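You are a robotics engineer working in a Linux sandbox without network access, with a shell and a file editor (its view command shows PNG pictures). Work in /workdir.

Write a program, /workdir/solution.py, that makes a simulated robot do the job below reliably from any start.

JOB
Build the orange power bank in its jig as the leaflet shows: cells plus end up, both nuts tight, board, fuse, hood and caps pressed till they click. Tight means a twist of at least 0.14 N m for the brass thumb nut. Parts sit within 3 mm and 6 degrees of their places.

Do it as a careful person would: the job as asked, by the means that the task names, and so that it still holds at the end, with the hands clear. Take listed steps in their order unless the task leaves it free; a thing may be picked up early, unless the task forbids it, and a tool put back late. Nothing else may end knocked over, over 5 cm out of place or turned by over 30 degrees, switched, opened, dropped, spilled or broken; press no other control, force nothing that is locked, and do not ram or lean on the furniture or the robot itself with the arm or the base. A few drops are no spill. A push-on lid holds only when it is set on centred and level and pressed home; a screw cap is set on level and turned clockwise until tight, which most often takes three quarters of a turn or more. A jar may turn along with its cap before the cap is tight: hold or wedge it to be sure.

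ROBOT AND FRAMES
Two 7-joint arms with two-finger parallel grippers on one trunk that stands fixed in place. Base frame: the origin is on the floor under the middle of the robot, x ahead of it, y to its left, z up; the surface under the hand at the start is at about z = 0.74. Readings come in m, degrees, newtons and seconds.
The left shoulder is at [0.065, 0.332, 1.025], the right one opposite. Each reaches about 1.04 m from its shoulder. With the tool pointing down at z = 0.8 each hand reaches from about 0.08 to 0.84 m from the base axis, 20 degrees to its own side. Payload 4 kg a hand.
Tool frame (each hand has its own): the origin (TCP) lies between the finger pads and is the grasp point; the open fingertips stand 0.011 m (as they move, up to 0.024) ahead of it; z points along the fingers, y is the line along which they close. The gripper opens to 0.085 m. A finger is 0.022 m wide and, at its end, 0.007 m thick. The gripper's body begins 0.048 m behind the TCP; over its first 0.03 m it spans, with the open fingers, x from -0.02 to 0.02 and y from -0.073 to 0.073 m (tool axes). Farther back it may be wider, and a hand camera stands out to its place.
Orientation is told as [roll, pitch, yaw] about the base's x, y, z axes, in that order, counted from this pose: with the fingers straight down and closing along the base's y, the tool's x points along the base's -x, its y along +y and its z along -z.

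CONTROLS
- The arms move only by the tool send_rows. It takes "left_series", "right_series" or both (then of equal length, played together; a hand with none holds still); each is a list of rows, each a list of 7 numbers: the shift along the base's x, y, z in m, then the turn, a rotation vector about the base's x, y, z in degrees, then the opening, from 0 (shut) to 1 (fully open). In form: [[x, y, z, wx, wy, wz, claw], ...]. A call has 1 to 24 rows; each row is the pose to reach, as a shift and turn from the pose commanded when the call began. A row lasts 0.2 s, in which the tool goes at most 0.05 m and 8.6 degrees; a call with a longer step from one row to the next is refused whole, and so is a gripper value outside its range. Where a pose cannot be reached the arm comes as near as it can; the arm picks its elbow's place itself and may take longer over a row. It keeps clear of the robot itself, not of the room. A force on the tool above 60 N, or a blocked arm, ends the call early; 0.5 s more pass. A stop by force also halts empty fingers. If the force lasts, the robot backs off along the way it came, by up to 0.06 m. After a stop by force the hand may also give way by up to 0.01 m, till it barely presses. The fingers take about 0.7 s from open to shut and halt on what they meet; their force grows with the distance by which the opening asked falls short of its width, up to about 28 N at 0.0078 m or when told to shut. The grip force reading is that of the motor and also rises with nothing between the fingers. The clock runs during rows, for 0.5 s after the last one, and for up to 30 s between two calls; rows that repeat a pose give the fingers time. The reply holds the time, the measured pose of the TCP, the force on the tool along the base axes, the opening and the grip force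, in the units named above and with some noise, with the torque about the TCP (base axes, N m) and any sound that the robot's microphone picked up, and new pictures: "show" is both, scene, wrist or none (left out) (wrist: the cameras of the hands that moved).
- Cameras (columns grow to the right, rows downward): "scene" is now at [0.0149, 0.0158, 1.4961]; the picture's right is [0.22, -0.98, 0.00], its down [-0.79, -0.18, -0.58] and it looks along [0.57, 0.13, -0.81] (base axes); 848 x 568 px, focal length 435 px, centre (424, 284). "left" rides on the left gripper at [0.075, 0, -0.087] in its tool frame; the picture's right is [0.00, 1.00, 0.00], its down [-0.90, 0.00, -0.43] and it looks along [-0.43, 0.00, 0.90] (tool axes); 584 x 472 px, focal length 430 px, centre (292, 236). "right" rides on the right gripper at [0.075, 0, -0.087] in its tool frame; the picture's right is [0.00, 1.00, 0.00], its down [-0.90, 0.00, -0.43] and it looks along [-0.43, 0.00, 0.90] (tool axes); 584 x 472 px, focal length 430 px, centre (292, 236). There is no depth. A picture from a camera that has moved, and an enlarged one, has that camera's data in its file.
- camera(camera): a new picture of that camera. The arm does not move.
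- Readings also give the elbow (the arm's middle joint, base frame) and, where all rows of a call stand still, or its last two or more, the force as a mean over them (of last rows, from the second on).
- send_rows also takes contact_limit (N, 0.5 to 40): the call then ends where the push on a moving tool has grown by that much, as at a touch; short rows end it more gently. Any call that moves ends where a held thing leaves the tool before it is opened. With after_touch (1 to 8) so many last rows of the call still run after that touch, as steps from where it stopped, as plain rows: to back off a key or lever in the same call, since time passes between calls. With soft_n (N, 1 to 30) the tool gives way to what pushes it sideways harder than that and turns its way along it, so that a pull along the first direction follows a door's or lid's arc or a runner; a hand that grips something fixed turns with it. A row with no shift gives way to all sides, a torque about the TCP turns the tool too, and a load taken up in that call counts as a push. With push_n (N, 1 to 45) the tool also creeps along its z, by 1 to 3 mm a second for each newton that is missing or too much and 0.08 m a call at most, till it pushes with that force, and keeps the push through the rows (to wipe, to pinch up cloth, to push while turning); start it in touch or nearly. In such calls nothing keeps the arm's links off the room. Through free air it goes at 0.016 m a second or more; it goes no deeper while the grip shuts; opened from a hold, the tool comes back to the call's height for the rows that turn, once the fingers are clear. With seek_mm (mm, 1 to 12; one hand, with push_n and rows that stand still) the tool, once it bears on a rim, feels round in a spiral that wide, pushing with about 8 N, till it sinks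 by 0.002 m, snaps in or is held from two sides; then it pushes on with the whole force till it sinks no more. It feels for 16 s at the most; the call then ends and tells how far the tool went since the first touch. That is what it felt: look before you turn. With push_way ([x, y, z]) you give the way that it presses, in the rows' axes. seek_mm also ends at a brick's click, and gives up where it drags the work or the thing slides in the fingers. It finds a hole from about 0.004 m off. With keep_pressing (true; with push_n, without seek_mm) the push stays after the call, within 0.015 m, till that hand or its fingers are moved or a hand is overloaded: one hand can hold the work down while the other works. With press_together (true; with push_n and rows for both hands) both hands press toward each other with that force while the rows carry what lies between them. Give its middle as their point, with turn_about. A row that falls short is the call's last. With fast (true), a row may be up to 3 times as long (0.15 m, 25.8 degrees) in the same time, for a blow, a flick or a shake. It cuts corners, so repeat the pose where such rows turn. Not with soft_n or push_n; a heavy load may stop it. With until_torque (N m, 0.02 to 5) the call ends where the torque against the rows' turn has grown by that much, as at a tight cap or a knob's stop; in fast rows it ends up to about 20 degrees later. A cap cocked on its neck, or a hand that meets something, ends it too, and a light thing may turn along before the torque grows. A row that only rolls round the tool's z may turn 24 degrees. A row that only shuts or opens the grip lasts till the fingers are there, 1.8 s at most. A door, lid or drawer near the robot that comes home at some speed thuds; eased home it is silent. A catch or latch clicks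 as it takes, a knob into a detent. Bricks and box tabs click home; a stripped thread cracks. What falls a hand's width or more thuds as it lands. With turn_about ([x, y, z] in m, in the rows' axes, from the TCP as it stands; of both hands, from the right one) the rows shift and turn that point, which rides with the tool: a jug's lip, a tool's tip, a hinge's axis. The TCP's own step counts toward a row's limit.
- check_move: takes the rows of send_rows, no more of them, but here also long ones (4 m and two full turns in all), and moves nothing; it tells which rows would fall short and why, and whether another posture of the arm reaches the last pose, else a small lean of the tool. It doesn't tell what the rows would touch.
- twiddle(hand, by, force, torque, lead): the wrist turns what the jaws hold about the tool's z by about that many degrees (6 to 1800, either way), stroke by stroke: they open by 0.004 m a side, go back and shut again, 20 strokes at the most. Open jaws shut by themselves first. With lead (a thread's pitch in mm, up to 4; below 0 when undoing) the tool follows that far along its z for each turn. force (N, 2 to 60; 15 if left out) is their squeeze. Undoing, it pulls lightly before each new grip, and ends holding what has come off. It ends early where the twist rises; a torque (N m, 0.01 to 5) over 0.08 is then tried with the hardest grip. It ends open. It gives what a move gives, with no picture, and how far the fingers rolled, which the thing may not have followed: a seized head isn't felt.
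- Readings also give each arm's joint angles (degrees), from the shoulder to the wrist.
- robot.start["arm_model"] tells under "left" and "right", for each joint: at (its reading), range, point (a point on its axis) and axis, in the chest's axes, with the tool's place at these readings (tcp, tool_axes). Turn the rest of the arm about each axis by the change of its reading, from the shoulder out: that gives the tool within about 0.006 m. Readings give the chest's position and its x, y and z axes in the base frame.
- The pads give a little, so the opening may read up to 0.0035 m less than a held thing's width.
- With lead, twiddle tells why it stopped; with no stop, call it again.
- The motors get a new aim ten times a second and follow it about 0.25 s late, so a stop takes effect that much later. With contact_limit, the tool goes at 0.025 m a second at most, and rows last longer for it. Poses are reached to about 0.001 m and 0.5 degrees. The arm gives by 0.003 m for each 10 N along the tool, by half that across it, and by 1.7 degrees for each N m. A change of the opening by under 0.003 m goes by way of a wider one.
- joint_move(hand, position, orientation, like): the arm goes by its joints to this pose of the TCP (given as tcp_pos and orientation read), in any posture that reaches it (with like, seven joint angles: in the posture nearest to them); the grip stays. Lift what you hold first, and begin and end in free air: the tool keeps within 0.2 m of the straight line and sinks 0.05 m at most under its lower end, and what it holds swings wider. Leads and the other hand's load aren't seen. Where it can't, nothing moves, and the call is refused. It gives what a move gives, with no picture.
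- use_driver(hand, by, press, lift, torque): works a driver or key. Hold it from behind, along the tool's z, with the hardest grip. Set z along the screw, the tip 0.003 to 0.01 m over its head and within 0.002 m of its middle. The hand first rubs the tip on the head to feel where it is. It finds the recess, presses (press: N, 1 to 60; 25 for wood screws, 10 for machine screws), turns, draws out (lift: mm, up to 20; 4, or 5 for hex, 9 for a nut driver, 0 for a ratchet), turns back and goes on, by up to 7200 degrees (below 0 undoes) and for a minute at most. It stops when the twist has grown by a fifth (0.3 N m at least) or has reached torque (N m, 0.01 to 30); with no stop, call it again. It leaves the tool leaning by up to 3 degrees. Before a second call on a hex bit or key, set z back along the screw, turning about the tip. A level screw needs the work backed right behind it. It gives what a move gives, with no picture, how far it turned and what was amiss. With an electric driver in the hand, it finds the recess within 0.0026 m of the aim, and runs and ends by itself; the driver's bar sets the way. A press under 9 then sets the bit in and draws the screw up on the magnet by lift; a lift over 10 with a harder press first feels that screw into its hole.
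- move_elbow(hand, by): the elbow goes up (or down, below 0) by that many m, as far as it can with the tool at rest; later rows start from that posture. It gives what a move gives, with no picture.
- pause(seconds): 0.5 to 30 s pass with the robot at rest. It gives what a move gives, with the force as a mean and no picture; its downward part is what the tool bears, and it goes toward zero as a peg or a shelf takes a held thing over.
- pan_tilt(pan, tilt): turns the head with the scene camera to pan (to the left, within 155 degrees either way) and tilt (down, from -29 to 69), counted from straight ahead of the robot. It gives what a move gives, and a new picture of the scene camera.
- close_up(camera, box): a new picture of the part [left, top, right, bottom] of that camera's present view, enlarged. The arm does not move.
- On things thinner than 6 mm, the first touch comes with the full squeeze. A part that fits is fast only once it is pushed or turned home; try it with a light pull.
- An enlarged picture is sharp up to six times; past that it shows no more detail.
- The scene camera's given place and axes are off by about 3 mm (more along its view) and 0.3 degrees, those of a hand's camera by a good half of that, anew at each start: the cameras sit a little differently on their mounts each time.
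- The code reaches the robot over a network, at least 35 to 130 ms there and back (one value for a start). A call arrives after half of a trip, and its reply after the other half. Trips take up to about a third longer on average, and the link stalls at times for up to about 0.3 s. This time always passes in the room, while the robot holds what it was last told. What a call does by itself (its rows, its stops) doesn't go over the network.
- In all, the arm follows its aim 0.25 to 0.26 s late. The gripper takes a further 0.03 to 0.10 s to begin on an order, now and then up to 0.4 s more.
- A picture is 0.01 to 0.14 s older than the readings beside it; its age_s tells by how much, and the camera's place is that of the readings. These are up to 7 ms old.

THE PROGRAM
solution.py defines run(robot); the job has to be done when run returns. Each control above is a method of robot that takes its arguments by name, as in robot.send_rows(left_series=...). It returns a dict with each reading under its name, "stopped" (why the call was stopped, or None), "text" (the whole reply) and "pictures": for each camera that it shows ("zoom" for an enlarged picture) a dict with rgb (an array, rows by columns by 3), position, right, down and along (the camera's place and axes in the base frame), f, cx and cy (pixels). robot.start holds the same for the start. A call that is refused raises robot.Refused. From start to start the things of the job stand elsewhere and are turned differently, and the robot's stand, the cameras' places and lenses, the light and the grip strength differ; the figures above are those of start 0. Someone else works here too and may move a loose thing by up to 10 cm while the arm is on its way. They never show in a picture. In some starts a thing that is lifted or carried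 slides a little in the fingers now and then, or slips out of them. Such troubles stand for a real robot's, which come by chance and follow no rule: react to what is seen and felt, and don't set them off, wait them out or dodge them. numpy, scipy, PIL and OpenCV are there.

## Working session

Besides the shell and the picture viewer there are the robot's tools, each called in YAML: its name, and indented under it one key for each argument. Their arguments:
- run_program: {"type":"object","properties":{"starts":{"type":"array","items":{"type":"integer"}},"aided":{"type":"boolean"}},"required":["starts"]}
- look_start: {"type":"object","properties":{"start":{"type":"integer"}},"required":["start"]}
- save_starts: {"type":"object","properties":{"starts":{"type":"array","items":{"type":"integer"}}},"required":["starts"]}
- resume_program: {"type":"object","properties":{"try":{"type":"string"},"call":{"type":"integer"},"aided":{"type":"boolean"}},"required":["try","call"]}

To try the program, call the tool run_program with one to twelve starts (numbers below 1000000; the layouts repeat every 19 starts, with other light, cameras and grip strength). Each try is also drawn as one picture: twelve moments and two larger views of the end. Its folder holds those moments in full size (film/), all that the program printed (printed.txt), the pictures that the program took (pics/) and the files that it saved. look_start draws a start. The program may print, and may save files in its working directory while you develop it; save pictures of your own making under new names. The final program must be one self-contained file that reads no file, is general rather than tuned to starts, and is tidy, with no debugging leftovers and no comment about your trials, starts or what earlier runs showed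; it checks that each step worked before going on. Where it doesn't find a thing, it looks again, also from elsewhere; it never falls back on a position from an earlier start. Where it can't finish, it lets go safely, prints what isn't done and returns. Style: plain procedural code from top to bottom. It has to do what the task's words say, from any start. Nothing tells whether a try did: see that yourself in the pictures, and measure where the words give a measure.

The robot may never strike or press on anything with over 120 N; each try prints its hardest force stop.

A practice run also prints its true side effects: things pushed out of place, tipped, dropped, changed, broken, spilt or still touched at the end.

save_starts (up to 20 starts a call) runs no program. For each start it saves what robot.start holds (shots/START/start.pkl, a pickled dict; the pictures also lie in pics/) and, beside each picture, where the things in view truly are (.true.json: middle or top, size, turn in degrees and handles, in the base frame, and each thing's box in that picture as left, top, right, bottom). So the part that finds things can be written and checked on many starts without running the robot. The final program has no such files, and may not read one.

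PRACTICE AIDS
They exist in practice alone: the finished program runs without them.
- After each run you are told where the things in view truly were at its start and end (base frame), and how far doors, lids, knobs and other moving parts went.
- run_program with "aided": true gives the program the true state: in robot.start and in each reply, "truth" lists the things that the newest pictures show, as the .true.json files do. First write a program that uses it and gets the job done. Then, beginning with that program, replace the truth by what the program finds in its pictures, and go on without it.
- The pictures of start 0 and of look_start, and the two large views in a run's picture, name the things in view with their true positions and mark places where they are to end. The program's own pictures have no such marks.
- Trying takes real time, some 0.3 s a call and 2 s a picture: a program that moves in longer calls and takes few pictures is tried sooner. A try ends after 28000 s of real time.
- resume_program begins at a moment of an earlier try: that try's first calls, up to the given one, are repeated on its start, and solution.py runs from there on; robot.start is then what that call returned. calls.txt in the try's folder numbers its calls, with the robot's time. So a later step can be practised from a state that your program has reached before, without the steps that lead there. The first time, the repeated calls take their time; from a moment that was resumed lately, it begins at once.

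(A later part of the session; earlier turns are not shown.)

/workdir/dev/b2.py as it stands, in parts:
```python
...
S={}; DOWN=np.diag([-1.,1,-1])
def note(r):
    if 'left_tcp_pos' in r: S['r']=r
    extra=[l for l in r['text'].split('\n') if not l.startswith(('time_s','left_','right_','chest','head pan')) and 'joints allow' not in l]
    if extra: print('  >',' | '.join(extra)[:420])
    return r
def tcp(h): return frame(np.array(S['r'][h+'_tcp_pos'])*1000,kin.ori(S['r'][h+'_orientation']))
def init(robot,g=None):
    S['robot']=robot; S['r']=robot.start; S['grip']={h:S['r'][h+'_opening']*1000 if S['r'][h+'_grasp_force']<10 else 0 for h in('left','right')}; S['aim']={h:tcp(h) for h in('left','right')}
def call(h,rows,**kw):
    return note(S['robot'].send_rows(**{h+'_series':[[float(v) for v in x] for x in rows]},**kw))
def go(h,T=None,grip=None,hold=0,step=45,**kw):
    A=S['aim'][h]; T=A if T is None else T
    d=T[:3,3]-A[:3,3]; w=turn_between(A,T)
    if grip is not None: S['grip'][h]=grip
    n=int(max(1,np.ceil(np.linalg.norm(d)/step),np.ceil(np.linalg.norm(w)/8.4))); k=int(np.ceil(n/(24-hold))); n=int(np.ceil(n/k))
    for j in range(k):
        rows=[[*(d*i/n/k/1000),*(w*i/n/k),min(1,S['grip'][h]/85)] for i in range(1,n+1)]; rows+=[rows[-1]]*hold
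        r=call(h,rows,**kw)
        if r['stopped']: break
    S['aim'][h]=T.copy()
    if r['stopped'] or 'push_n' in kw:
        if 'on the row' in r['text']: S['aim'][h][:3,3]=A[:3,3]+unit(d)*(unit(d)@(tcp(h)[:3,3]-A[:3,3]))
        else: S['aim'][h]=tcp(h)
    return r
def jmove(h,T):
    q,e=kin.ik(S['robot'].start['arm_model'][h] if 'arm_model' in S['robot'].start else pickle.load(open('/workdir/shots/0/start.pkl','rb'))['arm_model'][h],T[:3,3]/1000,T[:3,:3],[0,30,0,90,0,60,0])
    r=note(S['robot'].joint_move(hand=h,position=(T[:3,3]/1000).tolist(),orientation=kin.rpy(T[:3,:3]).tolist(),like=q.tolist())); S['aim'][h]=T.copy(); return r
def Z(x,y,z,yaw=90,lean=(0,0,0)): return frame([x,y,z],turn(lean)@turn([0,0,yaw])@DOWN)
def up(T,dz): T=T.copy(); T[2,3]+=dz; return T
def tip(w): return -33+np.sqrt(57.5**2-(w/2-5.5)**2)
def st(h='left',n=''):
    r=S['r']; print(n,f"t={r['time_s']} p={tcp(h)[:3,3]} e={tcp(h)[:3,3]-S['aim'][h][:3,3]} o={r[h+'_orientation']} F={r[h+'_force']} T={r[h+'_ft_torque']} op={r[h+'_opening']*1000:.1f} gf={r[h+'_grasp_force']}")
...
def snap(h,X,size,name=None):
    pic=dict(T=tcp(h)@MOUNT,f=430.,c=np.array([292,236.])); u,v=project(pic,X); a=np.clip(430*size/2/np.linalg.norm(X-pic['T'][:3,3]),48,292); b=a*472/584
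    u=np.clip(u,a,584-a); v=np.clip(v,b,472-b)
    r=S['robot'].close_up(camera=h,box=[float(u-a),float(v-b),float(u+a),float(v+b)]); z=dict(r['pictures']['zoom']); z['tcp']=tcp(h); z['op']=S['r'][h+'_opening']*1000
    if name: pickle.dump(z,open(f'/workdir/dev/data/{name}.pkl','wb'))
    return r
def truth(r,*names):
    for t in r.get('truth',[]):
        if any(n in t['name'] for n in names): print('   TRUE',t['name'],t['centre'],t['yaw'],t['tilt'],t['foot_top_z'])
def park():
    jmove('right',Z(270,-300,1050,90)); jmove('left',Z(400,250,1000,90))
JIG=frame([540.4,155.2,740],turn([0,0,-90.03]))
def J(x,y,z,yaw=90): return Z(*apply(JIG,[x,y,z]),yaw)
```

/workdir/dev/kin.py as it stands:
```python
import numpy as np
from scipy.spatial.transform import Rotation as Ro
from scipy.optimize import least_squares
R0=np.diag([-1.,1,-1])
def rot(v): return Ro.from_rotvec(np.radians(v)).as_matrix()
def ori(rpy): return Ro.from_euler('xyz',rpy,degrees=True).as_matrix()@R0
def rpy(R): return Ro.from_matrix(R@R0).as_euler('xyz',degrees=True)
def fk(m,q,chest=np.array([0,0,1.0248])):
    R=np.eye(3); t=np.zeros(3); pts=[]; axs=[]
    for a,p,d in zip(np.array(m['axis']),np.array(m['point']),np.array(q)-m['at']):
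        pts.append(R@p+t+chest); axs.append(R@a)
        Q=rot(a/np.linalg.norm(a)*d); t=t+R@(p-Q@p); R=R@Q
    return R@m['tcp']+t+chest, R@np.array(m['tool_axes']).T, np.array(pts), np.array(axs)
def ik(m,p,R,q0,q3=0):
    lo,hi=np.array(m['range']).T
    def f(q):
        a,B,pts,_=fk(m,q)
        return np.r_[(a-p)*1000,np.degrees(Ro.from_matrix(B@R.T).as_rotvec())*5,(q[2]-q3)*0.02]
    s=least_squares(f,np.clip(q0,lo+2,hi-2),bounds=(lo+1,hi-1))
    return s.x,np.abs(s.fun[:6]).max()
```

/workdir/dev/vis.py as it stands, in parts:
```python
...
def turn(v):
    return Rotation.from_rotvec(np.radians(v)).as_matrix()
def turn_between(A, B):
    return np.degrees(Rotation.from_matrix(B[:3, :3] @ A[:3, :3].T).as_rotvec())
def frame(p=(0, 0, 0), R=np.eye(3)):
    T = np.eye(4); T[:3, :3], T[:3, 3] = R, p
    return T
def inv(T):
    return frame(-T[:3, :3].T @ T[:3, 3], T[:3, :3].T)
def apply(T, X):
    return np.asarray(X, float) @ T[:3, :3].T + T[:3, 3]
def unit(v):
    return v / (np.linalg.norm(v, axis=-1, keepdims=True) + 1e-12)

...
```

```bash
cd /workdir; cut -c1-170 $(ls -d runs/* | tail -1)/printed.txt | head -42
```

```text
grasp0 t=21.3 p=[687.9 268.8 817.6] e=[ 1.6 -1.5 -1.7] o=[0.0, -0.1, 89.9] F=[0.5, 0.1, -0.4] T=[0.0, -0.05, -0.01] op=18.3 gf=28.3
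above t=24.9 p=[553.2 115.7 867.6] e=[ 0.8 -3.5  0.3] o=[-0.1, -0.1, 90.0] F=[-0.3, -1.5, -0.2] T=[0.01, 0.0, -0.02] op=18.3 gf=27.7
in t=26.6 p=[552.3 117.1 841. ] e=[-0.1 -2.1  0.7] o=[-0.1, -0.1, 89.9] F=[-0.4, 0.0, -0.6] T=[0.0, -0.01, 0.0] op=18.3 gf=27.8
   TRUE teal cell [0.686, 0.39, 0.775] -130.0 0 [0.743, 0.808]
   TRUE teal cell [0.686, 0.35, 0.775] -93.0 0 [0.743, 0.808]
   TRUE teal cell [0.686, 0.31, 0.775] -56.0 0 [0.743, 0.808]
   TRUE teal cell [0.552, 0.119, 0.78] -15.0 0 [0.748, 0.813]
   TRUE teal cell [0.63, 0.439, 0.772] 158.0 0 [0.74, 0.805]
   TRUE teal cell [0.644, 0.35, 0.775] 55.0 0 [0.743, 0.808]
   TRUE teal cell [0.644, 0.31, 0.775] 92.0 0 [0.743, 0.808]
   TRUE teal cell [0.644, 0.27, 0.775] 129.0 0 [0.743, 0.808]
   TRUE white cell spacer [0.451, -0.019, 0.746] -84.0 0 [0.74, 0.751]
grasp1 t=34.2 p=[685.  310.1 817.1] e=[-1.3 -0.2 -2.2] o=[0.0, -0.1, 90.0] F=[-0.1, -0.6, 0.2] T=[-0.04, 0.04, -0.03] op=17.8 gf=28.1
above t=37.7 p=[553.7 143.4 867.2] e=[ 1.3  0.2 -0.1] o=[-0.1, -0.1, 89.9] F=[0.5, -0.9, -1.0] T=[0.0, 0.01, 0.03] op=17.8 gf=27.9
  > stopped in row 1 (left hand): the force on the tool changed by as much as was asked; the commanded pose now lies on the row's line, as far along as the tool got
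in t=39.0 p=[553.6 142.7 861.7] e=[ 1.2 -0.5 -0. ] o=[0.0, -0.1, 90.0] F=[-0.6, 0.1, 1.5] T=[-0.02, 0.02, 0.0] op=17.8 gf=28.0
grasp2 t=45.2 p=[685.2 352.  819.7] e=[-1.1  1.7  0.4] o=[-0.1, -0.1, 89.9] F=[0.0, -0.4, 0.3] T=[0.04, -0.04, -0.03] op=18.5 gf=27.5
above t=48.9 p=[553.  168.  867.5] e=[0.6 0.8 0.2] o=[-0.2, 0.0, 90.0] F=[0.1, -0.3, 1.0] T=[-0.01, -0.02, 0.07] op=18.5 gf=27.7
in t=50.6 p=[552.1 168.4 838.8] e=[-0.3  1.2 -1.5] o=[-0.1, -0.1, 89.9] F=[0.2, -0.2, -0.9] T=[-0.02, 0.01, 0.01] op=18.5 gf=27.9
grasp3 t=56.6 p=[687.6 391.3 821.5] e=[1.3 1.  2.2] o=[-0.2, 0.0, 89.9] F=[-0.2, -0.7, 0.4] T=[-0.03, 0.02, 0.02] op=18.4 gf=27.3
above t=60.3 p=[553.3 189.9 868.1] e=[ 0.9 -1.3  0.8] o=[-0.3, 0.0, 89.9] F=[-0.1, -0.2, 0.9] T=[0.0, 0.02, -0.02] op=18.4 gf=27.9
in t=62.0 p=[553.1 190.9 839.5] e=[ 0.7 -0.3 -0.8] o=[-0.1, -0.1, 89.9] F=[-0.5, 0.0, 0.6] T=[0.02, -0.03, 0.0] op=18.4 gf=27.9
grasp4 t=67.3 p=[645.3 270.3 819. ] e=[ 1.   0.  -0.3] o=[0.2, 0.0, 90.0] F=[0.1, 1.0, 0.1] T=[0.02, 0.02, 0.03] op=18.3 gf=27.7
above t=70.7 p=[528.2 120.9 867.5] e=[-0.2  1.7  0.2] o=[0.1, 0.0, 90.0] F=[0.4, 0.4, -1.2] T=[-0.03, 0.01, 0.03] op=18.3 gf=28.0
in t=72.4 p=[528.2 120.4 838.9] e=[-0.2  1.2 -1.4] o=[0.2, 0.0, 90.0] F=[0.7, -1.7, -0.3] T=[-0.02, -0.04, 0.04] op=18.3 gf=28.0
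grasp5 t=78.5 p=[642.3 309.4 820.9] e=[-2.  -0.9  1.6] o=[0.1, 0.1, 90.0] F=[0.6, -0.1, 0.0] T=[0.0, 0.01, -0.04] op=18.3 gf=27.8
above t=82.0 p=[530.1 145.6 869. ] e=[1.7 2.4 1.7] o=[0.0, 0.1, 90.0] F=[0.7, 0.5, -0.8] T=[0.03, -0.01, 0.02] op=18.3 gf=28.0
  > stopped in row 1 (left hand): the force on the tool changed by as much as was asked; the commanded pose now lies on the row's line, as far along as the tool got
in t=83.1 p=[529.8 145.7 865.7] e=[ 1.4  2.5 -0. ] o=[0.1, 0.0, 90.0] F=[-1.1, -1.2, 0.7] T=[-0.01, 0.01, 0.0] op=18.3 gf=28.2
grasp6 t=90.5 p=[643.6 350.9 818.2] e=[-0.7  0.6 -1.1] o=[0.1, 0.2, 90.0] F=[0.4, -0.3, 0.3] T=[-0.05, 0.06, 0.02] op=17.9 gf=27.6
above t=94.0 p=[528.3 168.  867.3] e=[-0.1  0.8  0. ] o=[0.0, 0.1, 90.0] F=[1.0, -0.2, -0.4] T=[0.02, 0.0, 0.0] op=17.9 gf=27.6
in t=95.6 p=[528.3 168.1 839.2] e=[-0.1  0.9 -1.1] o=[0.3, 0.1, 90.0] F=[-1.3, -1.0, -0.8] T=[-0.03, 0.1, 0.0] op=17.9 gf=28.2
grasp7 t=101.9 p=[631.6 432.4 814.6] e=[ 1.6 -0.3 -0.9] o=[0.1, -15.1, 90.0] F=[0.1, -0.1, 0.0] T=[-0.04, -0.02, -0.01] op=18.5 gf=28.1
above t=105.7 p=[528.6 183.2 870.7] e=[ 0.2 -1.7  4.2] o=[0.1, -15.2, 90.0] F=[0.0, -0.5, -0.8] T=[-0.01, 0.02, 0.02] op=18.5 gf=28.2
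in t=107.4 p=[528.3 184.2 842.2] e=[-0.1 -0.7  2.7] o=[0.1, -15.2, 89.9] F=[0.0, 0.3, -1.2] T=[-0.03, -0.03, 0.0] op=18.5 gf=28.2
   TRUE teal cell [0.552, 0.191, 0.78] -124.0 0 [0.748, 0.813]
   TRUE teal cell [0.552, 0.167, 0.78] -95.0 0 [0.748, 0.813]
   TRUE teal cell [0.551, 0.143, 0.78] -56.0 0 [0.748, 0.813]
   TRUE teal cell [0.552, 0.119, 0.78] -15.0 0 [0.748, 0.813]
   TRUE teal cell [0.528, 0.191, 0.78] 159.0 0 [0.748, 0.813]
   TRUE teal cell [0.527, 0.167, 0.78] 56.0 0 [0.748, 0.813]
   TRUE teal cell [0.453, 0.063, 0.749] 110.0 90 [0.738, 0.76]
```

```bash
cd /workdir; cat > solution.py <<'EOF'
import sys,os; sys.path.insert(0,'/workdir/dev')
from b2 import *
h='left'
def e(): return tcp(h)[:3,3]-S['aim'][h][:3,3]
def settle(tag):
    o=[e()]
    for i in range(3): go(h); o.append(e())
    print(tag,S['r']['time_s'],*o)
def smooth(T,vmax=45,**kw):
    A=S['aim'][h]; d=T[:3,3]-A[:3,3]; n=int(np.ceil(np.linalg.norm(d)/vmax*1.57))+1
    s=(1-np.cos(np.pi*np.arange(1,n+1)/n))/2
    call(h,[[*(d*x/1000),0,0,0,1] for x in s],**kw); S['aim'][h]=T.copy()
def run(robot):
    init(robot); park(); settle('joint')
    A,B=Z(686,310,920),Z(552,119,900)
    for T in (A,B,A,B): go(h,T); settle('fast')
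    for T in (A,B): smooth(T); settle('smooth')
    for T in (A,B): go(h,T,step=20); settle('slow')
    for T in (A,B): go(h,T,hold=3); settle('hold')
    for T in (up(B,40),B,up(B,40),B): go(h,T); settle('vert')
    for T in (up(B,40),B): go(h,T,contact_limit=5); settle('vert cl')
EOF
```

```text
(no output)
```

run_program:
  starts: [0]
  aided: true

```text
start 0: the program ran to its end; ended at 90 s after 69 calls; force stops 0; side effects: none; picture: runs/010_start0/film.png
truly, at the start (base frame, m): teal cell middle [0.686, 0.39, 0.775], turned -130.0 degrees; teal cell middle [0.686, 0.35, 0.775], turned -93.0 degrees; teal cell middle [0.686, 0.31, 0.775], turned -56.0 degrees; teal cell middle [0.686, 0.27, 0.775], turned -19.0 degrees; teal cell middle [0.63, 0.439, 0.772], turned 158.0 degrees; teal cell middle [0.644, 0.35, 0.775], turned 55.0 degrees; teal cell middle [0.644, 0.31, 0.775], turned 92.0 degrees; teal cell middle [0.644, 0.27, 0.775], turned 129.0 degrees; white cell spacer middle [0.451, -0.019, 0.746], turned -84.0 degrees; red contact plate middle [0.399, 0.218, 0.748], turned -175.0 degrees; brass thumb nut middle [0.738, 0.125, 0.745], turned 82.0 degrees; brass thumb nut middle [0.642, -0.118, 0.745], turned -170.0 degrees; blue control board middle [0.564, 0.338, 0.757], turned -79.0 degrees; yellow fuse middle [0.477, -0.097, 0.743], turned -20.0 degrees; orange hood middle [0.682, -0.002, 0.771], turned -86.0 degrees; blue button cap middle [0.654, 0.14, 0.746], turned -62.0 degrees
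truly, at the end (base frame, m): teal cell middle [0.686, 0.39, 0.775], turned -130.0 degrees; teal cell middle [0.686, 0.35, 0.775], turned -93.0 degrees; teal cell middle [0.686, 0.31, 0.775], turned -56.0 degrees; teal cell middle [0.686, 0.27, 0.775], turned -19.0 degrees; teal cell middle [0.63, 0.439, 0.772], turned 158.0 degrees; teal cell middle [0.644, 0.35, 0.775], turned 55.0 degrees; teal cell middle [0.644, 0.31, 0.775], turned 92.0 degrees; teal cell middle [0.644, 0.27, 0.775], turned 129.0 degrees; white cell spacer middle [0.451, -0.019, 0.746], turned -84.0 degrees; red contact plate middle [0.399, 0.218, 0.748], turned -175.0 degrees; brass thumb nut middle [0.738, 0.125, 0.745], turned 82.0 degrees; brass thumb nut middle [0.642, -0.118, 0.745], turned -170.0 degrees; blue control board middle [0.564, 0.338, 0.757], turned -79.0 degrees; yellow fuse middle [0.477, -0.097, 0.743], turned -20.0 degrees; orange hood middle [0.682, -0.002, 0.771], turned -86.0 degrees; blue button cap middle [0.654, 0.14, 0.746], turned -62.0 degrees
joint 19.6 [-0.2  0.4 -0.8] [-0.3  0.3 -0.5] [-0.3  0.3 -0.5] [-0.3  0.3 -0.5]
fast 24.0 [ 0.5 -0.5  1.6] [-0.2 -0.7  1.1] [-0.2 -0.7  1.1] [-0.2 -0.7  1.1]
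fast 28.3 [0.4 1.1 0.3] [0.4 0.9 0.4] [0.4 0.9 0.4] [0.4 0.9 0.4]
fast 32.5 [ 0.6  2.7 -0.2] [ 0.2  2.4 -0.5] [ 0.2  2.4 -0.4] [ 0.2  2.4 -0.5]
fast 36.9 [0.9 0.  1.2] [ 0.9 -0.5  1.4] [ 0.8 -0.5  1.3] [ 0.8 -0.5  1.3]
smooth 41.9 [ 0.5 -0.4  0. ] [ 0.5 -0.5  0.4] [ 0.5 -0.5  0.4] [ 0.5 -0.5  0.3]
smooth 46.9 [-0.4 -1.6  1. ] [-0.1 -1.5  0.7] [-0.2 -1.5  0.7] [-0.1 -1.5  0.8]
slow 52.4 [-0.2 -0.3  1.3] [-0.4 -0.6  1.4] [-0.4 -0.5  1.5] [-0.4 -0.6  1.4]
slow 57.9 [-0.6  0.2 -0.3] [-0.2  0.2 -0.1] [-0.2  0.2 -0.2] [-0.2  0.2 -0.2]
hold 62.7 [1.4 1.3 0.3] [1.4 1.2 0.1] [1.4 1.2 0.1] [1.4 1.2 0.1]
hold 67.6 [ 0.1  1.8 -0.1] [ 0.1  1.9 -0.2] [ 0.1  1.9 -0.1] [ 0.1  1.9 -0.2]
vert 70.8 [1.4 0.  1. ] [ 1.  -0.1  0.5] [1.2 0.3 0.5] [1.3 0.3 0.6]
vert 74.1 [-0.7 -0.7  0.3] [-0.8 -0.4 -0.1] [-0.7 -0.4  0. ] [-0.7 -0.4  0. ]
vert 77.4 [-1.2 -0.6  2. ] [-1.3 -0.7  1.6] [-1.4 -0.6  1.5] [-1.4 -0.7  1.6]
vert 80.7 [-1.6  0.8  1.6] [-1.6  0.7  1.7] [-1.6  0.7  1.7] [-1.6  0.7  1.7]
vert cl 85.3 [-0.4  2.2  0.7] [-0.5  2.1  0.4] [-0.5  2.1  0.3] [-0.5  2.2  0.4]
vert cl 90.0 [-1.7  0.9 -0.9] [-1.5  0.6 -0.3] [-1.5  0.6 -0.3] [-1.6  0.6 -0.4]
```

```bash
cd /workdir; python3 - <<'EOF'
s=open('dev/b2.py').read()
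s=s.replace("A=S['aim'][h]; T=A if T is None else T","A=tcp(h); keep=T is None; T=A if T is None else T")
s=s.replace("""    S['aim'][h]=T.copy()
    if r['stopped'] or 'push_n' in kw:
        if 'on the row' in r['text']: S['aim'][h][:3,3]=A[:3,3]+unit(d)*(unit(d)@(tcp(h)[:3,3]-A[:3,3]))
        else: S['aim'][h]=tcp(h)
""","""    if not keep: S['aim'][h]=T.copy()
""")
s+='''
def fine(h,T,tol=.4,n=4):
    for i in range(n):
        e=tcp(h)[:3,3]-T[:3,3]
        if np.hypot(*e[:2])<tol and abs(e[2])<1 and np.linalg.norm(turn_between(tcp(h),T))<.35: break
        go(h,T)
    S['aim'][h]=T.copy()
    return i
def grasp(h,G,op,above=75,name=''):
    go(h,up(G,above),grip=op); go(h,up(G,8)); go(h,G,contact_limit=8); fine(h,G,.7,2); go(h,grip=0); st(h,name); go(h,up(G,above)); return inv(G)@up(G,0)
def place(h,P,depth,f=6,above=25):
    go(h,up(P,above)); go(h,up(P,5)); n=fine(h,P); st(h,f'  above{n}')
    r=go(h,up(P,-depth),contact_limit=f); st(h,'  in'); return r
'''
open('dev/b2.py','w').write(s)
EOF
cat > solution.py <<'EOF'
import sys,os; sys.path.insert(0,'/workdir/dev')
from b2 import *
h='left'
def run(robot):
    init(robot); park()
    src=[(686.3,270.3),(686.3,310.3),(686.3,350.3),(686.3,390.3),(644.3,270.3),(644.3,310.3),(644.3,350.3),(630,439)]
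    dst=[(i*24,j*24) for j in(.5,-.5) for i in(1.5,.5,-.5,-1.5)]
    for k,(s,d) in enumerate(zip(src,dst)):
        top=808 if k<7 else 805
        G=Z(*s,top-13,90,(15*(k==7),0,0))@frame([0,0,-24.3]); 
        grasp(h,G,29,name=f'cell{k}')
        P=frame(apply(JIG,[*d,48+52+2.5]),G[:3,:3])@frame([0,0,-24.3])
        place(h,P,25); go(h,grip=26); go(h,up(P,45))
    snap(h,apply(JIG,[0,0,70]),160,f'cells{k}')
    G=Z(452,-18.8,743+tip(49),-83.8)
    jmove(h,up(G,110)); grasp(h,G,62,110,'spacer'); snap(h,apply(tcp(h),[0,0,20]),170,'spacer_h')
    P=J(0,0,85+3+tip(49),-90); place(h,P,30); go(h,grip=60); go(h,up(P,60)); truth(snap(h,apply(JIG,[0,0,70]),160,'spacer_in'),'spacer')
    G=frame([399.6,218.2,740],turn([0,0,-174.7]))@frame([0,-7,2.4+24.4],turn([0,0,0])@DOWN)
    grasp(h,G,24,110,'plate'); snap(h,apply(tcp(h),[0,0,20]),170,'plate_h')
    P=J(0,-7,85+2.4+24.4,-90); place(h,P,20); go(h,grip=24); go(h,up(P,60)); truth(snap(h,apply(JIG,[0,0,70]),160,'plate_in'),'plate')
    G=Z(738.6,125.3,742.5+24.3,90)
    jmove(h,up(G,110)); grasp(h,G,32,110,'nut'); snap(h,apply(tcp(h),[0,0,20]),50,'nut_h')
    P=J(-57,9,85+2.5+24.3,90); place(h,P,12,4); truth(snap(h,apply(tcp(h),[0,0,20]),80,'nut_on'),'nut')
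    for i in range(3):
        r=note(robot.twiddle(hand=h,by=360,force=15,torque=0.2,lead=0.8)); st(h,'tw'); truth(snap(h,apply(tcp(h),[0,0,20]),80,f'nut_tw{i}'),'nut')
EOF
```

```text
(no output)
```

run_program:
  starts: [0]
  aided: true

```text
start 0: the program ran to its end; ended at 327 s after 184 calls; force stops 0; side effects: none; picture: runs/011_start0/film.png
truly, at the start (base frame, m): teal cell middle [0.686, 0.39, 0.775], turned -130.0 degrees; teal cell middle [0.686, 0.35, 0.775], turned -93.0 degrees; teal cell middle [0.686, 0.31, 0.775], turned -56.0 degrees; teal cell middle [0.686, 0.27, 0.775], turned -19.0 degrees; teal cell middle [0.63, 0.439, 0.772], turned 158.0 degrees; teal cell middle [0.644, 0.35, 0.775], turned 55.0 degrees; teal cell middle [0.644, 0.31, 0.775], turned 92.0 degrees; teal cell middle [0.644, 0.27, 0.775], turned 129.0 degrees; white cell spacer middle [0.451, -0.019, 0.746], turned -84.0 degrees; red contact plate middle [0.399, 0.218, 0.748], turned -175.0 degrees; brass thumb nut middle [0.738, 0.125, 0.745], turned 82.0 degrees; brass thumb nut middle [0.642, -0.118, 0.745], turned -170.0 degrees; blue control board middle [0.564, 0.338, 0.757], turned -79.0 degrees; yellow fuse middle [0.477, -0.097, 0.743], turned -20.0 degrees; orange hood middle [0.682, -0.002, 0.771], turned -86.0 degrees; blue button cap middle [0.654, 0.14, 0.746], turned -62.0 degrees
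truly, at the end (base frame, m): teal cell middle [0.552, 0.191, 0.78], turned -125.0 degrees; teal cell middle [0.552, 0.168, 0.781], turned -98.0 degrees; teal cell middle [0.552, 0.143, 0.78], turned -56.0 degrees; teal cell middle [0.551, 0.119, 0.78], turned -16.0 degrees; teal cell middle [0.493, 0.221, 0.772], turned 4.0 degrees; teal cell middle [0.533, 0.172, 0.806], turned 35.0 degrees; teal cell middle [0.527, 0.143, 0.781], turned 100.0 degrees; teal cell middle [0.528, 0.119, 0.78], turned 124.0 degrees; white cell spacer middle [0.649, 0.158, 0.752], turned -92.0 degrees; red contact plate middle [0.601, 0.146, 0.75], turned -92.0 degrees; brass thumb nut middle [0.549, 0.212, 0.822], turned 80.0 degrees; brass thumb nut middle [0.642, -0.118, 0.745], turned -170.0 degrees; blue control board middle [0.564, 0.338, 0.757], turned -79.0 degrees; yellow fuse middle [0.477, -0.097, 0.743], turned -20.0 degrees; orange hood middle [0.682, -0.002, 0.771], turned -86.0 degrees; blue button cap middle [0.77, 0.159, 0.746], turned 12.0 degrees
ies on the row's line, as far along as the tool got
  in t=184.2 p=[540.1 154.1 847.8] e=[-0.3 -1.1 28.5] o=[0.1, -0.2, -90.0] F=[0.0, -0.4, 0.0] T=[0.02, 0.01, -0.01] op=49.2 gf=27.4
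   TRUE white cell spacer [0.647, 0.158, 0.752] -94.0 165 [0.74, 0.764]
plate t=194.4 p=[398.4 225.7 766.2] e=[-0.6  0.5 -0.6] o=[0.0, -0.1, -174.6] F=[-0.9, -0.2, 0.3] T=[0.0, 0.0, -0.03] op=13.8 gf=27.7
  above3 t=202.8 p=[536.7 154.2 856.7] e=[ 3.3 -1.   4.9] o=[0.5, -0.2, -90.0] F=[5.4, -5.5, 38.2] T=[-0.23, -0.1, 0.01] op=13.8 gf=28.2
  > stopped in row 1 (left hand): the force on the tool changed by as much as was asked; the commanded pose now lies on the row's line, as far along as the tool got
  in t=203.8 p=[537.1 154.2 855.6] e=[ 3.7 -1.  23.8] o=[0.7, -0.3, -90.0] F=[0.1, -0.3, 0.6] T=[0.0, 0.02, -0.02] op=13.8 gf=27.6
   TRUE red contact plate [0.601, 0.146, 0.75] -92.0 5 [0.74, 0.76]
nut t=222.7 p=[739.1 126.  766.6] e=[ 0.5  0.7 -0.2] o=[0.1, -0.2, 90.2] F=[-0.4, -0.6, 0.1] T=[-0.03, 0.01, -0.01] op=19.5 gf=27.6
  above3 t=231.6 p=[548.7 212.1 851.6] e=[-0.7 -0.1 -0.2] o=[-0.4, -0.1, 90.2] F=[0.1, -0.1, -0.4] T=[0.01, 0.01, 0.04] op=19.5 gf=27.6
  > stopped in row 1 (left hand): the force on the tool changed by as much as was asked; the commanded pose now lies on the row's line, as far along as the tool got
  in t=232.9 p=[549.1 212.5 846.4] e=[-0.3  0.3  6.6] o=[0.0, 0.0, 89.7] F=[-0.2, 0.8, 0.2] T=[0.04, 0.0, 0.03] op=19.5 gf=27.9
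   TRUE brass thumb nut [0.549, 0.212, 0.825] 81.0 0 [0.82, 0.83]
   TRUE brass thumb nut [0.642, -0.118, 0.745] -170.0 0 [0.74, 0.75]
  > fingers rolled: 360.0 | strokes: 4
tw t=264.1 p=[549.4 212.3 845.6] e=[-0.   0.1  5.8] o=[0.0, 0.0, 90.2] F=[-0.3, 0.4, -0.7] T=[0.0, 0.04, 0.0] op=31.1 gf=0.2
   TRUE brass thumb nut [0.549, 0.212, 0.824] 81.0 0 [0.819, 0.829]
   TRUE brass thumb nut [0.642, -0.118, 0.745] -170.0 0 [0.74, 0.75]
  > fingers rolled: 360.0 | strokes: 4
tw t=295.3 p=[548.9 212.8 845. ] e=[-0.5  0.6  5.2] o=[-0.2, -0.1, 89.6] F=[0.0, -0.2, -0.6] T=[-0.01, -0.01, -0.01] op=29.3 gf=0.0
   TRUE brass thumb nut [0.549, 0.212, 0.823] 80.0 0 [0.818, 0.828]
   TRUE brass thumb nut [0.642, -0.118, 0.745] -170.0 0 [0.74, 0.75]
  > fingers rolled: 360.0 | strokes: 4
tw t=326.5 p=[548.4 212.9 844.8] e=[-1.   0.7  5. ] o=[-0.6, -0.2, 89.7] F=[0.3, 1.1, -0.8] T=[-0.02, -0.03, 0.0] op=29.3 gf=0.0
   TRUE brass thumb nut [0.549, 0.212, 0.822] 80.0 0 [0.817, 0.827]
   TRUE brass thumb nut [0.642, -0.118, 0.745] -170.0 0 [0.74, 0.75]
```

```bash
cd /workdir; sed -e 's/ T=\[[^]]*\]//; s/the force on the tool changed.*/touch/' $(ls -d runs/* | tail -1)/printed.txt | cut -c1-150 | head -34; tail -12 $(ls -d runs/* | tail -1)/calls.txt
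```

```text
cell0 t=24.0 p=[686.5 270.7 819.3] e=[0.2 0.4 0. ] o=[-0.1, 0.0, 90.4] F=[0.3, 0.8, 1.0] op=18.5 gf=28.0
  above3 t=29.9 p=[552.5 119.4 865.9] e=[ 0.1  0.2 -0.9] o=[0.0, 0.0, 89.9] F=[0.4, 0.5, -1.3] op=18.5 gf=27.7
  in t=31.5 p=[551.8 119.5 841.5] e=[-0.6  0.3 -0.3] o=[0.0, 0.0, 89.9] F=[-0.4, 0.5, -0.3] op=18.5 gf=27.7
cell1 t=42.1 p=[686.3 310.7 819.4] e=[0.  0.4 0.1] o=[0.0, 0.0, 89.9] F=[-0.5, -0.6, 0.5] op=18.1 gf=27.6
  above3 t=49.0 p=[552.9 143.  867.4] e=[ 0.5 -0.2  0.6] o=[-0.2, 0.4, 89.9] F=[-0.6, 0.3, -0.3] op=18.1 gf=28.6
  in t=50.6 p=[553.  143.4 842. ] e=[0.6 0.2 0.2] o=[-0.1, -0.1, 89.9] F=[0.0, -0.7, -0.4] op=18.1 gf=27.8
cell2 t=60.9 p=[685.8 349.8 818.6] e=[-0.5 -0.5 -0.7] o=[-0.1, 0.3, 89.9] F=[-0.8, -0.6, -1.1] op=18.4 gf=28.2
  above3 t=67.8 p=[553.4 167.7 867.5] e=[1.  0.5 0.7] o=[0.2, 0.0, 90.0] F=[0.0, 0.1, -1.3] op=18.4 gf=27.7
  in t=69.4 p=[551.9 167.4 840.7] e=[-0.5  0.2 -1.1] o=[-0.2, 0.0, 90.5] F=[-0.1, -0.8, -0.2] op=18.4 gf=28.0
cell3 t=79.7 p=[686.6 389.8 819.9] e=[ 0.3 -0.5  0.6] o=[0.3, 0.1, 90.4] F=[0.0, -0.2, -0.4] op=18.3 gf=27.2
  above3 t=87.6 p=[552.3 191.2 866.9] e=[-0.1  0.   0.1] o=[0.2, 0.1, 89.9] F=[0.5, 0.8, -0.6] op=18.3 gf=27.9
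  in t=89.4 p=[552.9 191.  841.9] e=[ 0.5 -0.2  0.1] o=[0.2, 0.1, 89.9] F=[-0.3, 0.9, -0.4] op=18.3 gf=28.1
cell4 t=97.1 p=[644.5 270.6 819.5] e=[0.2 0.3 0.2] o=[-0.2, -0.1, 89.9] F=[0.9, 0.2, -0.2] op=18.2 gf=27.4
  above3 t=104.0 p=[527.9 118.6 867. ] e=[-0.5 -0.6  0.2] o=[-0.2, -0.1, 90.0] F=[1.6, 0.8, -0.9] op=18.2 gf=27.7
  in t=105.6 p=[527.4 120.2 840.3] e=[-1.   1.  -1.5] o=[-0.2, 0.0, 90.0] F=[0.7, -1.3, -0.8] op=18.2 gf=27.9
cell5 t=113.9 p=[644.7 310.2 819.1] e=[ 0.4 -0.1 -0.2] o=[-0.1, 0.1, 90.0] F=[0.4, -0.1, -0.3] op=18.6 gf=27.7
  above1 t=118.2 p=[528.3 143.3 866.5] e=[-0.1  0.1 -0.3] o=[0.1, -0.1, 90.0] F=[-0.9, -0.8, 0.6] op=18.6 gf=27.7
  in t=119.8 p=[527.8 143.5 842. ] e=[-0.6  0.3  0.2] o=[0.0, -0.1, 90.0] F=[0.6, -0.2, 0.2] op=18.6 gf=27.7
cell6 t=129.2 p=[643.9 349.9 818.9] e=[-0.4 -0.4 -0.4] o=[-0.3, -0.2, 90.0] F=[0.6, -0.2, -0.1] op=18.0 gf=27.5
  above3 t=136.1 p=[528.  167.9 866.6] e=[-0.4  0.7 -0.2] o=[0.0, 0.1, 89.9] F=[-0.1, -0.4, -0.9] op=18.0 gf=28.2
  > stopped in row 1 (left hand): touch
  in t=137.7 p=[527.7 166.9 853.8] e=[-0.7 -0.3 12. ] o=[-0.1, 0.1, 89.9] F=[1.1, 0.3, 0.2] op=18.0 gf=28.0
cell7 t=148.0 p=[629.6 432.7 816. ] e=[-0.4 -0.   0.5] o=[0.1, -15.2, 90.1] F=[0.2, 0.4, 0.2] op=18.5 gf=27.5
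  above3 t=155.2 p=[528.  184.7 865.8] e=[-0.4 -0.2 -0.2] o=[0.4, -15.2, 89.9] F=[-0.4, 0.5, -1.1] op=18.5 gf=27.9
  > stopped in row 1 (left hand): touch
  in t=156.4 p=[528.1 185.2 862.9] e=[-0.3  0.3 21.9] o=[0.3, -15.1, 90.0] F=[-0.4, 0.7, 0.9] op=18.5 gf=27.4
spacer t=176.1 p=[451.8 -18.6 765.2] e=[-0.2  0.2  0.9] o=[0.2, 0.1, -84.0] F=[0.0, -0.2, 0.2] op=48.6 gf=27.4
  above3 t=183.2 p=[542.8 156.  851. ] e=[2.4 0.8 1.7] o=[0.5, 0.0, -89.8] F=[9.7, 14.0, 25.0] op=50.1 gf=27.9
  > stopped in row 1 (left hand): touch
  in t=184.2 p=[540.1 154.1 847.8] e=[-0.3 -1.1 28.5] o=[0.1, -0.2, -90.0] F=[0.0, -0.4, 0.0] op=49.2 gf=27.4
   TRUE white cell spacer [0.647, 0.158, 0.752] -94.0 165 [0.74, 0.764]
plate t=194.4 p=[398.4 225.7 766.2] e=[-0.6  0.5 -0.6] o=[0.0, -0.1, -174.6] F=[-0.9, -0.2, 0.3] op=13.8 gf=27.7
  above3 t=202.8 p=[536.7 154.2 856.7] e=[ 3.3 -1.   4.9] o=[0.5, -0.2, -90.0] F=[5.4, -5.5, 38.2] op=13.8 gf=28.2
  > stopped in row 1 (left hand): touch
173 229.1 s send_rows
174 230.0 s send_rows
175 230.8 s send_rows
176 231.6 s send_rows
177 232.9 s send_rows
178 233.0 s close_up
179 264.1 s twiddle
180 264.2 s close_up
181 295.3 s twiddle
182 295.4 s close_up
183 326.5 s twiddle
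184 326.6 s close_up
```

```bash
cd /workdir; ls; ls dev runs; cat solution.py; cat dev/b2.py
```

```text
dev
pics
runs
shots
solution.py
start0
dev:
__pycache__
b2.py
base.py
cal0.npy
data
g.py
kin.py
m1.py
m2.py
m3.py
m4.py
m5.py
meas.py
sheet.py
tri.py
vis.py

runs:
002_start1
003_start0
004_start0
004_start1
004_start2
005_start0
006_start0
007_start0
008_start0
009_start0
010_start0
011_start0
import sys,os; sys.path.insert(0,'/workdir/dev')
from b2 import *
h='left'
def run(robot):
    init(robot); park()
    src=[(686.3,270.3),(686.3,310.3),(686.3,350.3),(686.3,390.3),(644.3,270.3),(644.3,310.3),(644.3,350.3),(630,439)]
    dst=[(i*24,j*24) for j in(.5,-.5) for i in(1.5,.5,-.5,-1.5)]
    for k,(s,d) in enumerate(zip(src,dst)):
        top=808 if k<7 else 805
        G=Z(*s,top-13,90,(15*(k==7),0,0))@frame([0,0,-24.3]); 
        grasp(h,G,29,name=f'cell{k}')
        P=frame(apply(JIG,[*d,48+52+2.5]),G[:3,:3])@frame([0,0,-24.3])
        place(h,P,25); go(h,grip=26); go(h,up(P,45))
    snap(h,apply(JIG,[0,0,70]),160,f'cells{k}')
    G=Z(452,-18.8,743+tip(49),-83.8)
    jmove(h,up(G,110)); grasp(h,G,62,110,'spacer'); snap(h,apply(tcp(h),[0,0,20]),170,'spacer_h')
    P=J(0,0,85+3+tip(49),-90); place(h,P,30); go(h,grip=60); go(h,up(P,60)); truth(snap(h,apply(JIG,[0,0,70]),160,'spacer_in'),'spacer')
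    G=frame([399.6,218.2,740],turn([0,0,-174.7]))@frame([0,-7,2.4+24.4],turn([0,0,0])@DOWN)
    grasp(h,G,24,110,'plate'); snap(h,apply(tcp(h),[0,0,20]),170,'plate_h')
    P=J(0,-7,85+2.4+24.4,-90); place(h,P,20); go(h,grip=24); go(h,up(P,60)); truth(snap(h,apply(JIG,[0,0,70]),160,'plate_in'),'plate')
    G=Z(738.6,125.3,742.5+24.3,90)
    jmove(h,up(G,110)); grasp(h,G,32,110,'nut'); snap(h,apply(tcp(h),[0,0,20]),50,'nut_h')
    P=J(-57,9,85+2.5+24.3,90); place(h,P,12,4); truth(snap(h,apply(tcp(h),[0,0,20]),80,'nut_on'),'nut')
    for i in range(3):
        r=note(robot.twiddle(hand=h,by=360,force=15,torque=0.2,lead=0.8)); st(h,'tw'); truth(snap(h,apply(tcp(h),[0,0,20]),80,f'nut_tw{i}'),'nut')
import sys,pickle; sys.path.insert(0,'/workdir/dev')
from vis import *
import kin
np.set_printoptions(precision=1,suppress=True,linewidth=200)
S={}; DOWN=np.diag([-1.,1,-1])
def note(r):
    if 'left_tcp_pos' in r: S['r']=r
    extra=[l for l in r['text'].split('\n') if not l.startswith(('time_s','left_','right_','chest','head pan')) and 'joints allow' not in l]
    if extra: print('  >',' | '.join(extra)[:420])
    return r
def tcp(h): return frame(np.array(S['r'][h+'_tcp_pos'])*1000,kin.ori(S['r'][h+'_orientation']))
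def init(robot,g=None):
    S['robot']=robot; S['r']=robot.start; S['grip']={h:S['r'][h+'_opening']*1000 if S['r'][h+'_grasp_force']<10 else 0 for h in('left','right')}; S['aim']={h:tcp(h) for h in('left','right')}
def call(h,rows,**kw):
    return note(S['robot'].send_rows(**{h+'_series':[[float(v) for v in x] for x in rows]},**kw))
def go(h,T=None,grip=None,hold=0,step=45,**kw):
    A=tcp(h); keep=T is None; T=A if T is None else T
    d=T[:3,3]-A[:3,3]; w=turn_between(A,T)
    if grip is not None: S['grip'][h]=grip
    n=int(max(1,np.ceil(np.linalg.norm(d)/step),np.ceil(np.linalg.norm(w)/8.4))); k=int(np.ceil(n/(24-hold))); n=int(np.ceil(n/k))
    for j in range(k):
        rows=[[*(d*i/n/k/1000),*(w*i/n/k),min(1,S['grip'][h]/85)] for i in range(1,n+1)]; rows+=[rows[-1]]*hold
        r=call(h,rows,**kw)
        if r['stopped']: break
    if not keep: S['aim'][h]=T.copy()
    return r
def jmove(h,T):
    q,e=kin.ik(S['robot'].start['arm_model'][h] if 'arm_model' in S['robot'].start else pickle.load(open('/workdir/shots/0/start.pkl','rb'))['arm_model'][h],T[:3,3]/1000,T[:3,:3],[0,30,0,90,0,60,0])
    r=note(S['robot'].joint_move(hand=h,position=(T[:3,3]/1000).tolist(),orientation=kin.rpy(T[:3,:3]).tolist(),like=q.tolist())); S['aim'][h]=T.copy(); return r
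def Z(x,y,z,yaw=90,lean=(0,0,0)): return frame([x,y,z],turn(lean)@turn([0,0,yaw])@DOWN)
def up(T,dz): T=T.copy(); T[2,3]+=dz; return T
def tip(w): return -33+np.sqrt(57.5**2-(w/2-5.5)**2)
def st(h='left',n=''):
    r=S['r']; print(n,f"t={r['time_s']} p={tcp(h)[:3,3]} e={tcp(h)[:3,3]-S['aim'][h][:3,3]} o={r[h+'_orientation']} F={r[h+'_force']} T={r[h+'_ft_torque']} op={r[h+'_opening']*1000:.1f} gf={r[h+'_grasp_force']}")
MOUNT=frame([75,0,-87],np.array([[0,1,0],[-.9026,0,-.4305],[-.4305,0,.9026]]).T)
def snap(h,X,size,name=None):
    pic=dict(T=tcp(h)@MOUNT,f=430.,c=np.array([292,236.])); u,v=project(pic,X); a=np.clip(430*size/2/np.linalg.norm(X-pic['T'][:3,3]),48,292); b=a*472/584
    u=np.clip(u,a,584-a); v=np.clip(v,b,472-b)
    r=S['robot'].close_up(camera=h,box=[float(u-a),float(v-b),float(u+a),float(v+b)]); z=dict(r['pictures']['zoom']); z['tcp']=tcp(h); z['op']=S['r'][h+'_opening']*1000
    if name: pickle.dump(z,open(f'/workdir/dev/data/{name}.pkl','wb'))
    return r
def truth(r,*names):
    for t in r.get('truth',[]):
        if any(n in t['name'] for n in names): print('   TRUE',t['name'],t['centre'],t['yaw'],t['tilt'],t['foot_top_z'])
def park():
    jmove('right',Z(270,-300,1050,90)); jmove('left',Z(400,250,1000,90))
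JIG=frame([540.4,155.2,740],turn([0,0,-90.03]))
def J(x,y,z,yaw=90): return Z(*apply(JIG,[x,y,z]),yaw)

def fine(h,T,tol=.4,n=4):
    for i in range(n):
        e=tcp(h)[:3,3]-T[:3,3]
        if np.hypot(*e[:2])<tol and abs(e[2])<1 and np.linalg.norm(turn_between(tcp(h),T))<.35: break
        go(h,T)
    S['aim'][h]=T.copy()
    return i
def grasp(h,G,op,above=75,name=''):
    go(h,up(G,above),grip=op); go(h,up(G,8)); go(h,G,contact_limit=8); fine(h,G,.7,2); go(h,grip=0); st(h,name); go(h,up(G,above)); return inv(G)@up(G,0)
def place(h,P,depth,f=6,above=25):
    go(h,up(P,above)); go(h,up(P,5)); n=fine(h,P); st(h,f'  above{n}')
    r=go(h,up(P,-depth),contact_limit=f); st(h,'  in'); return r
```

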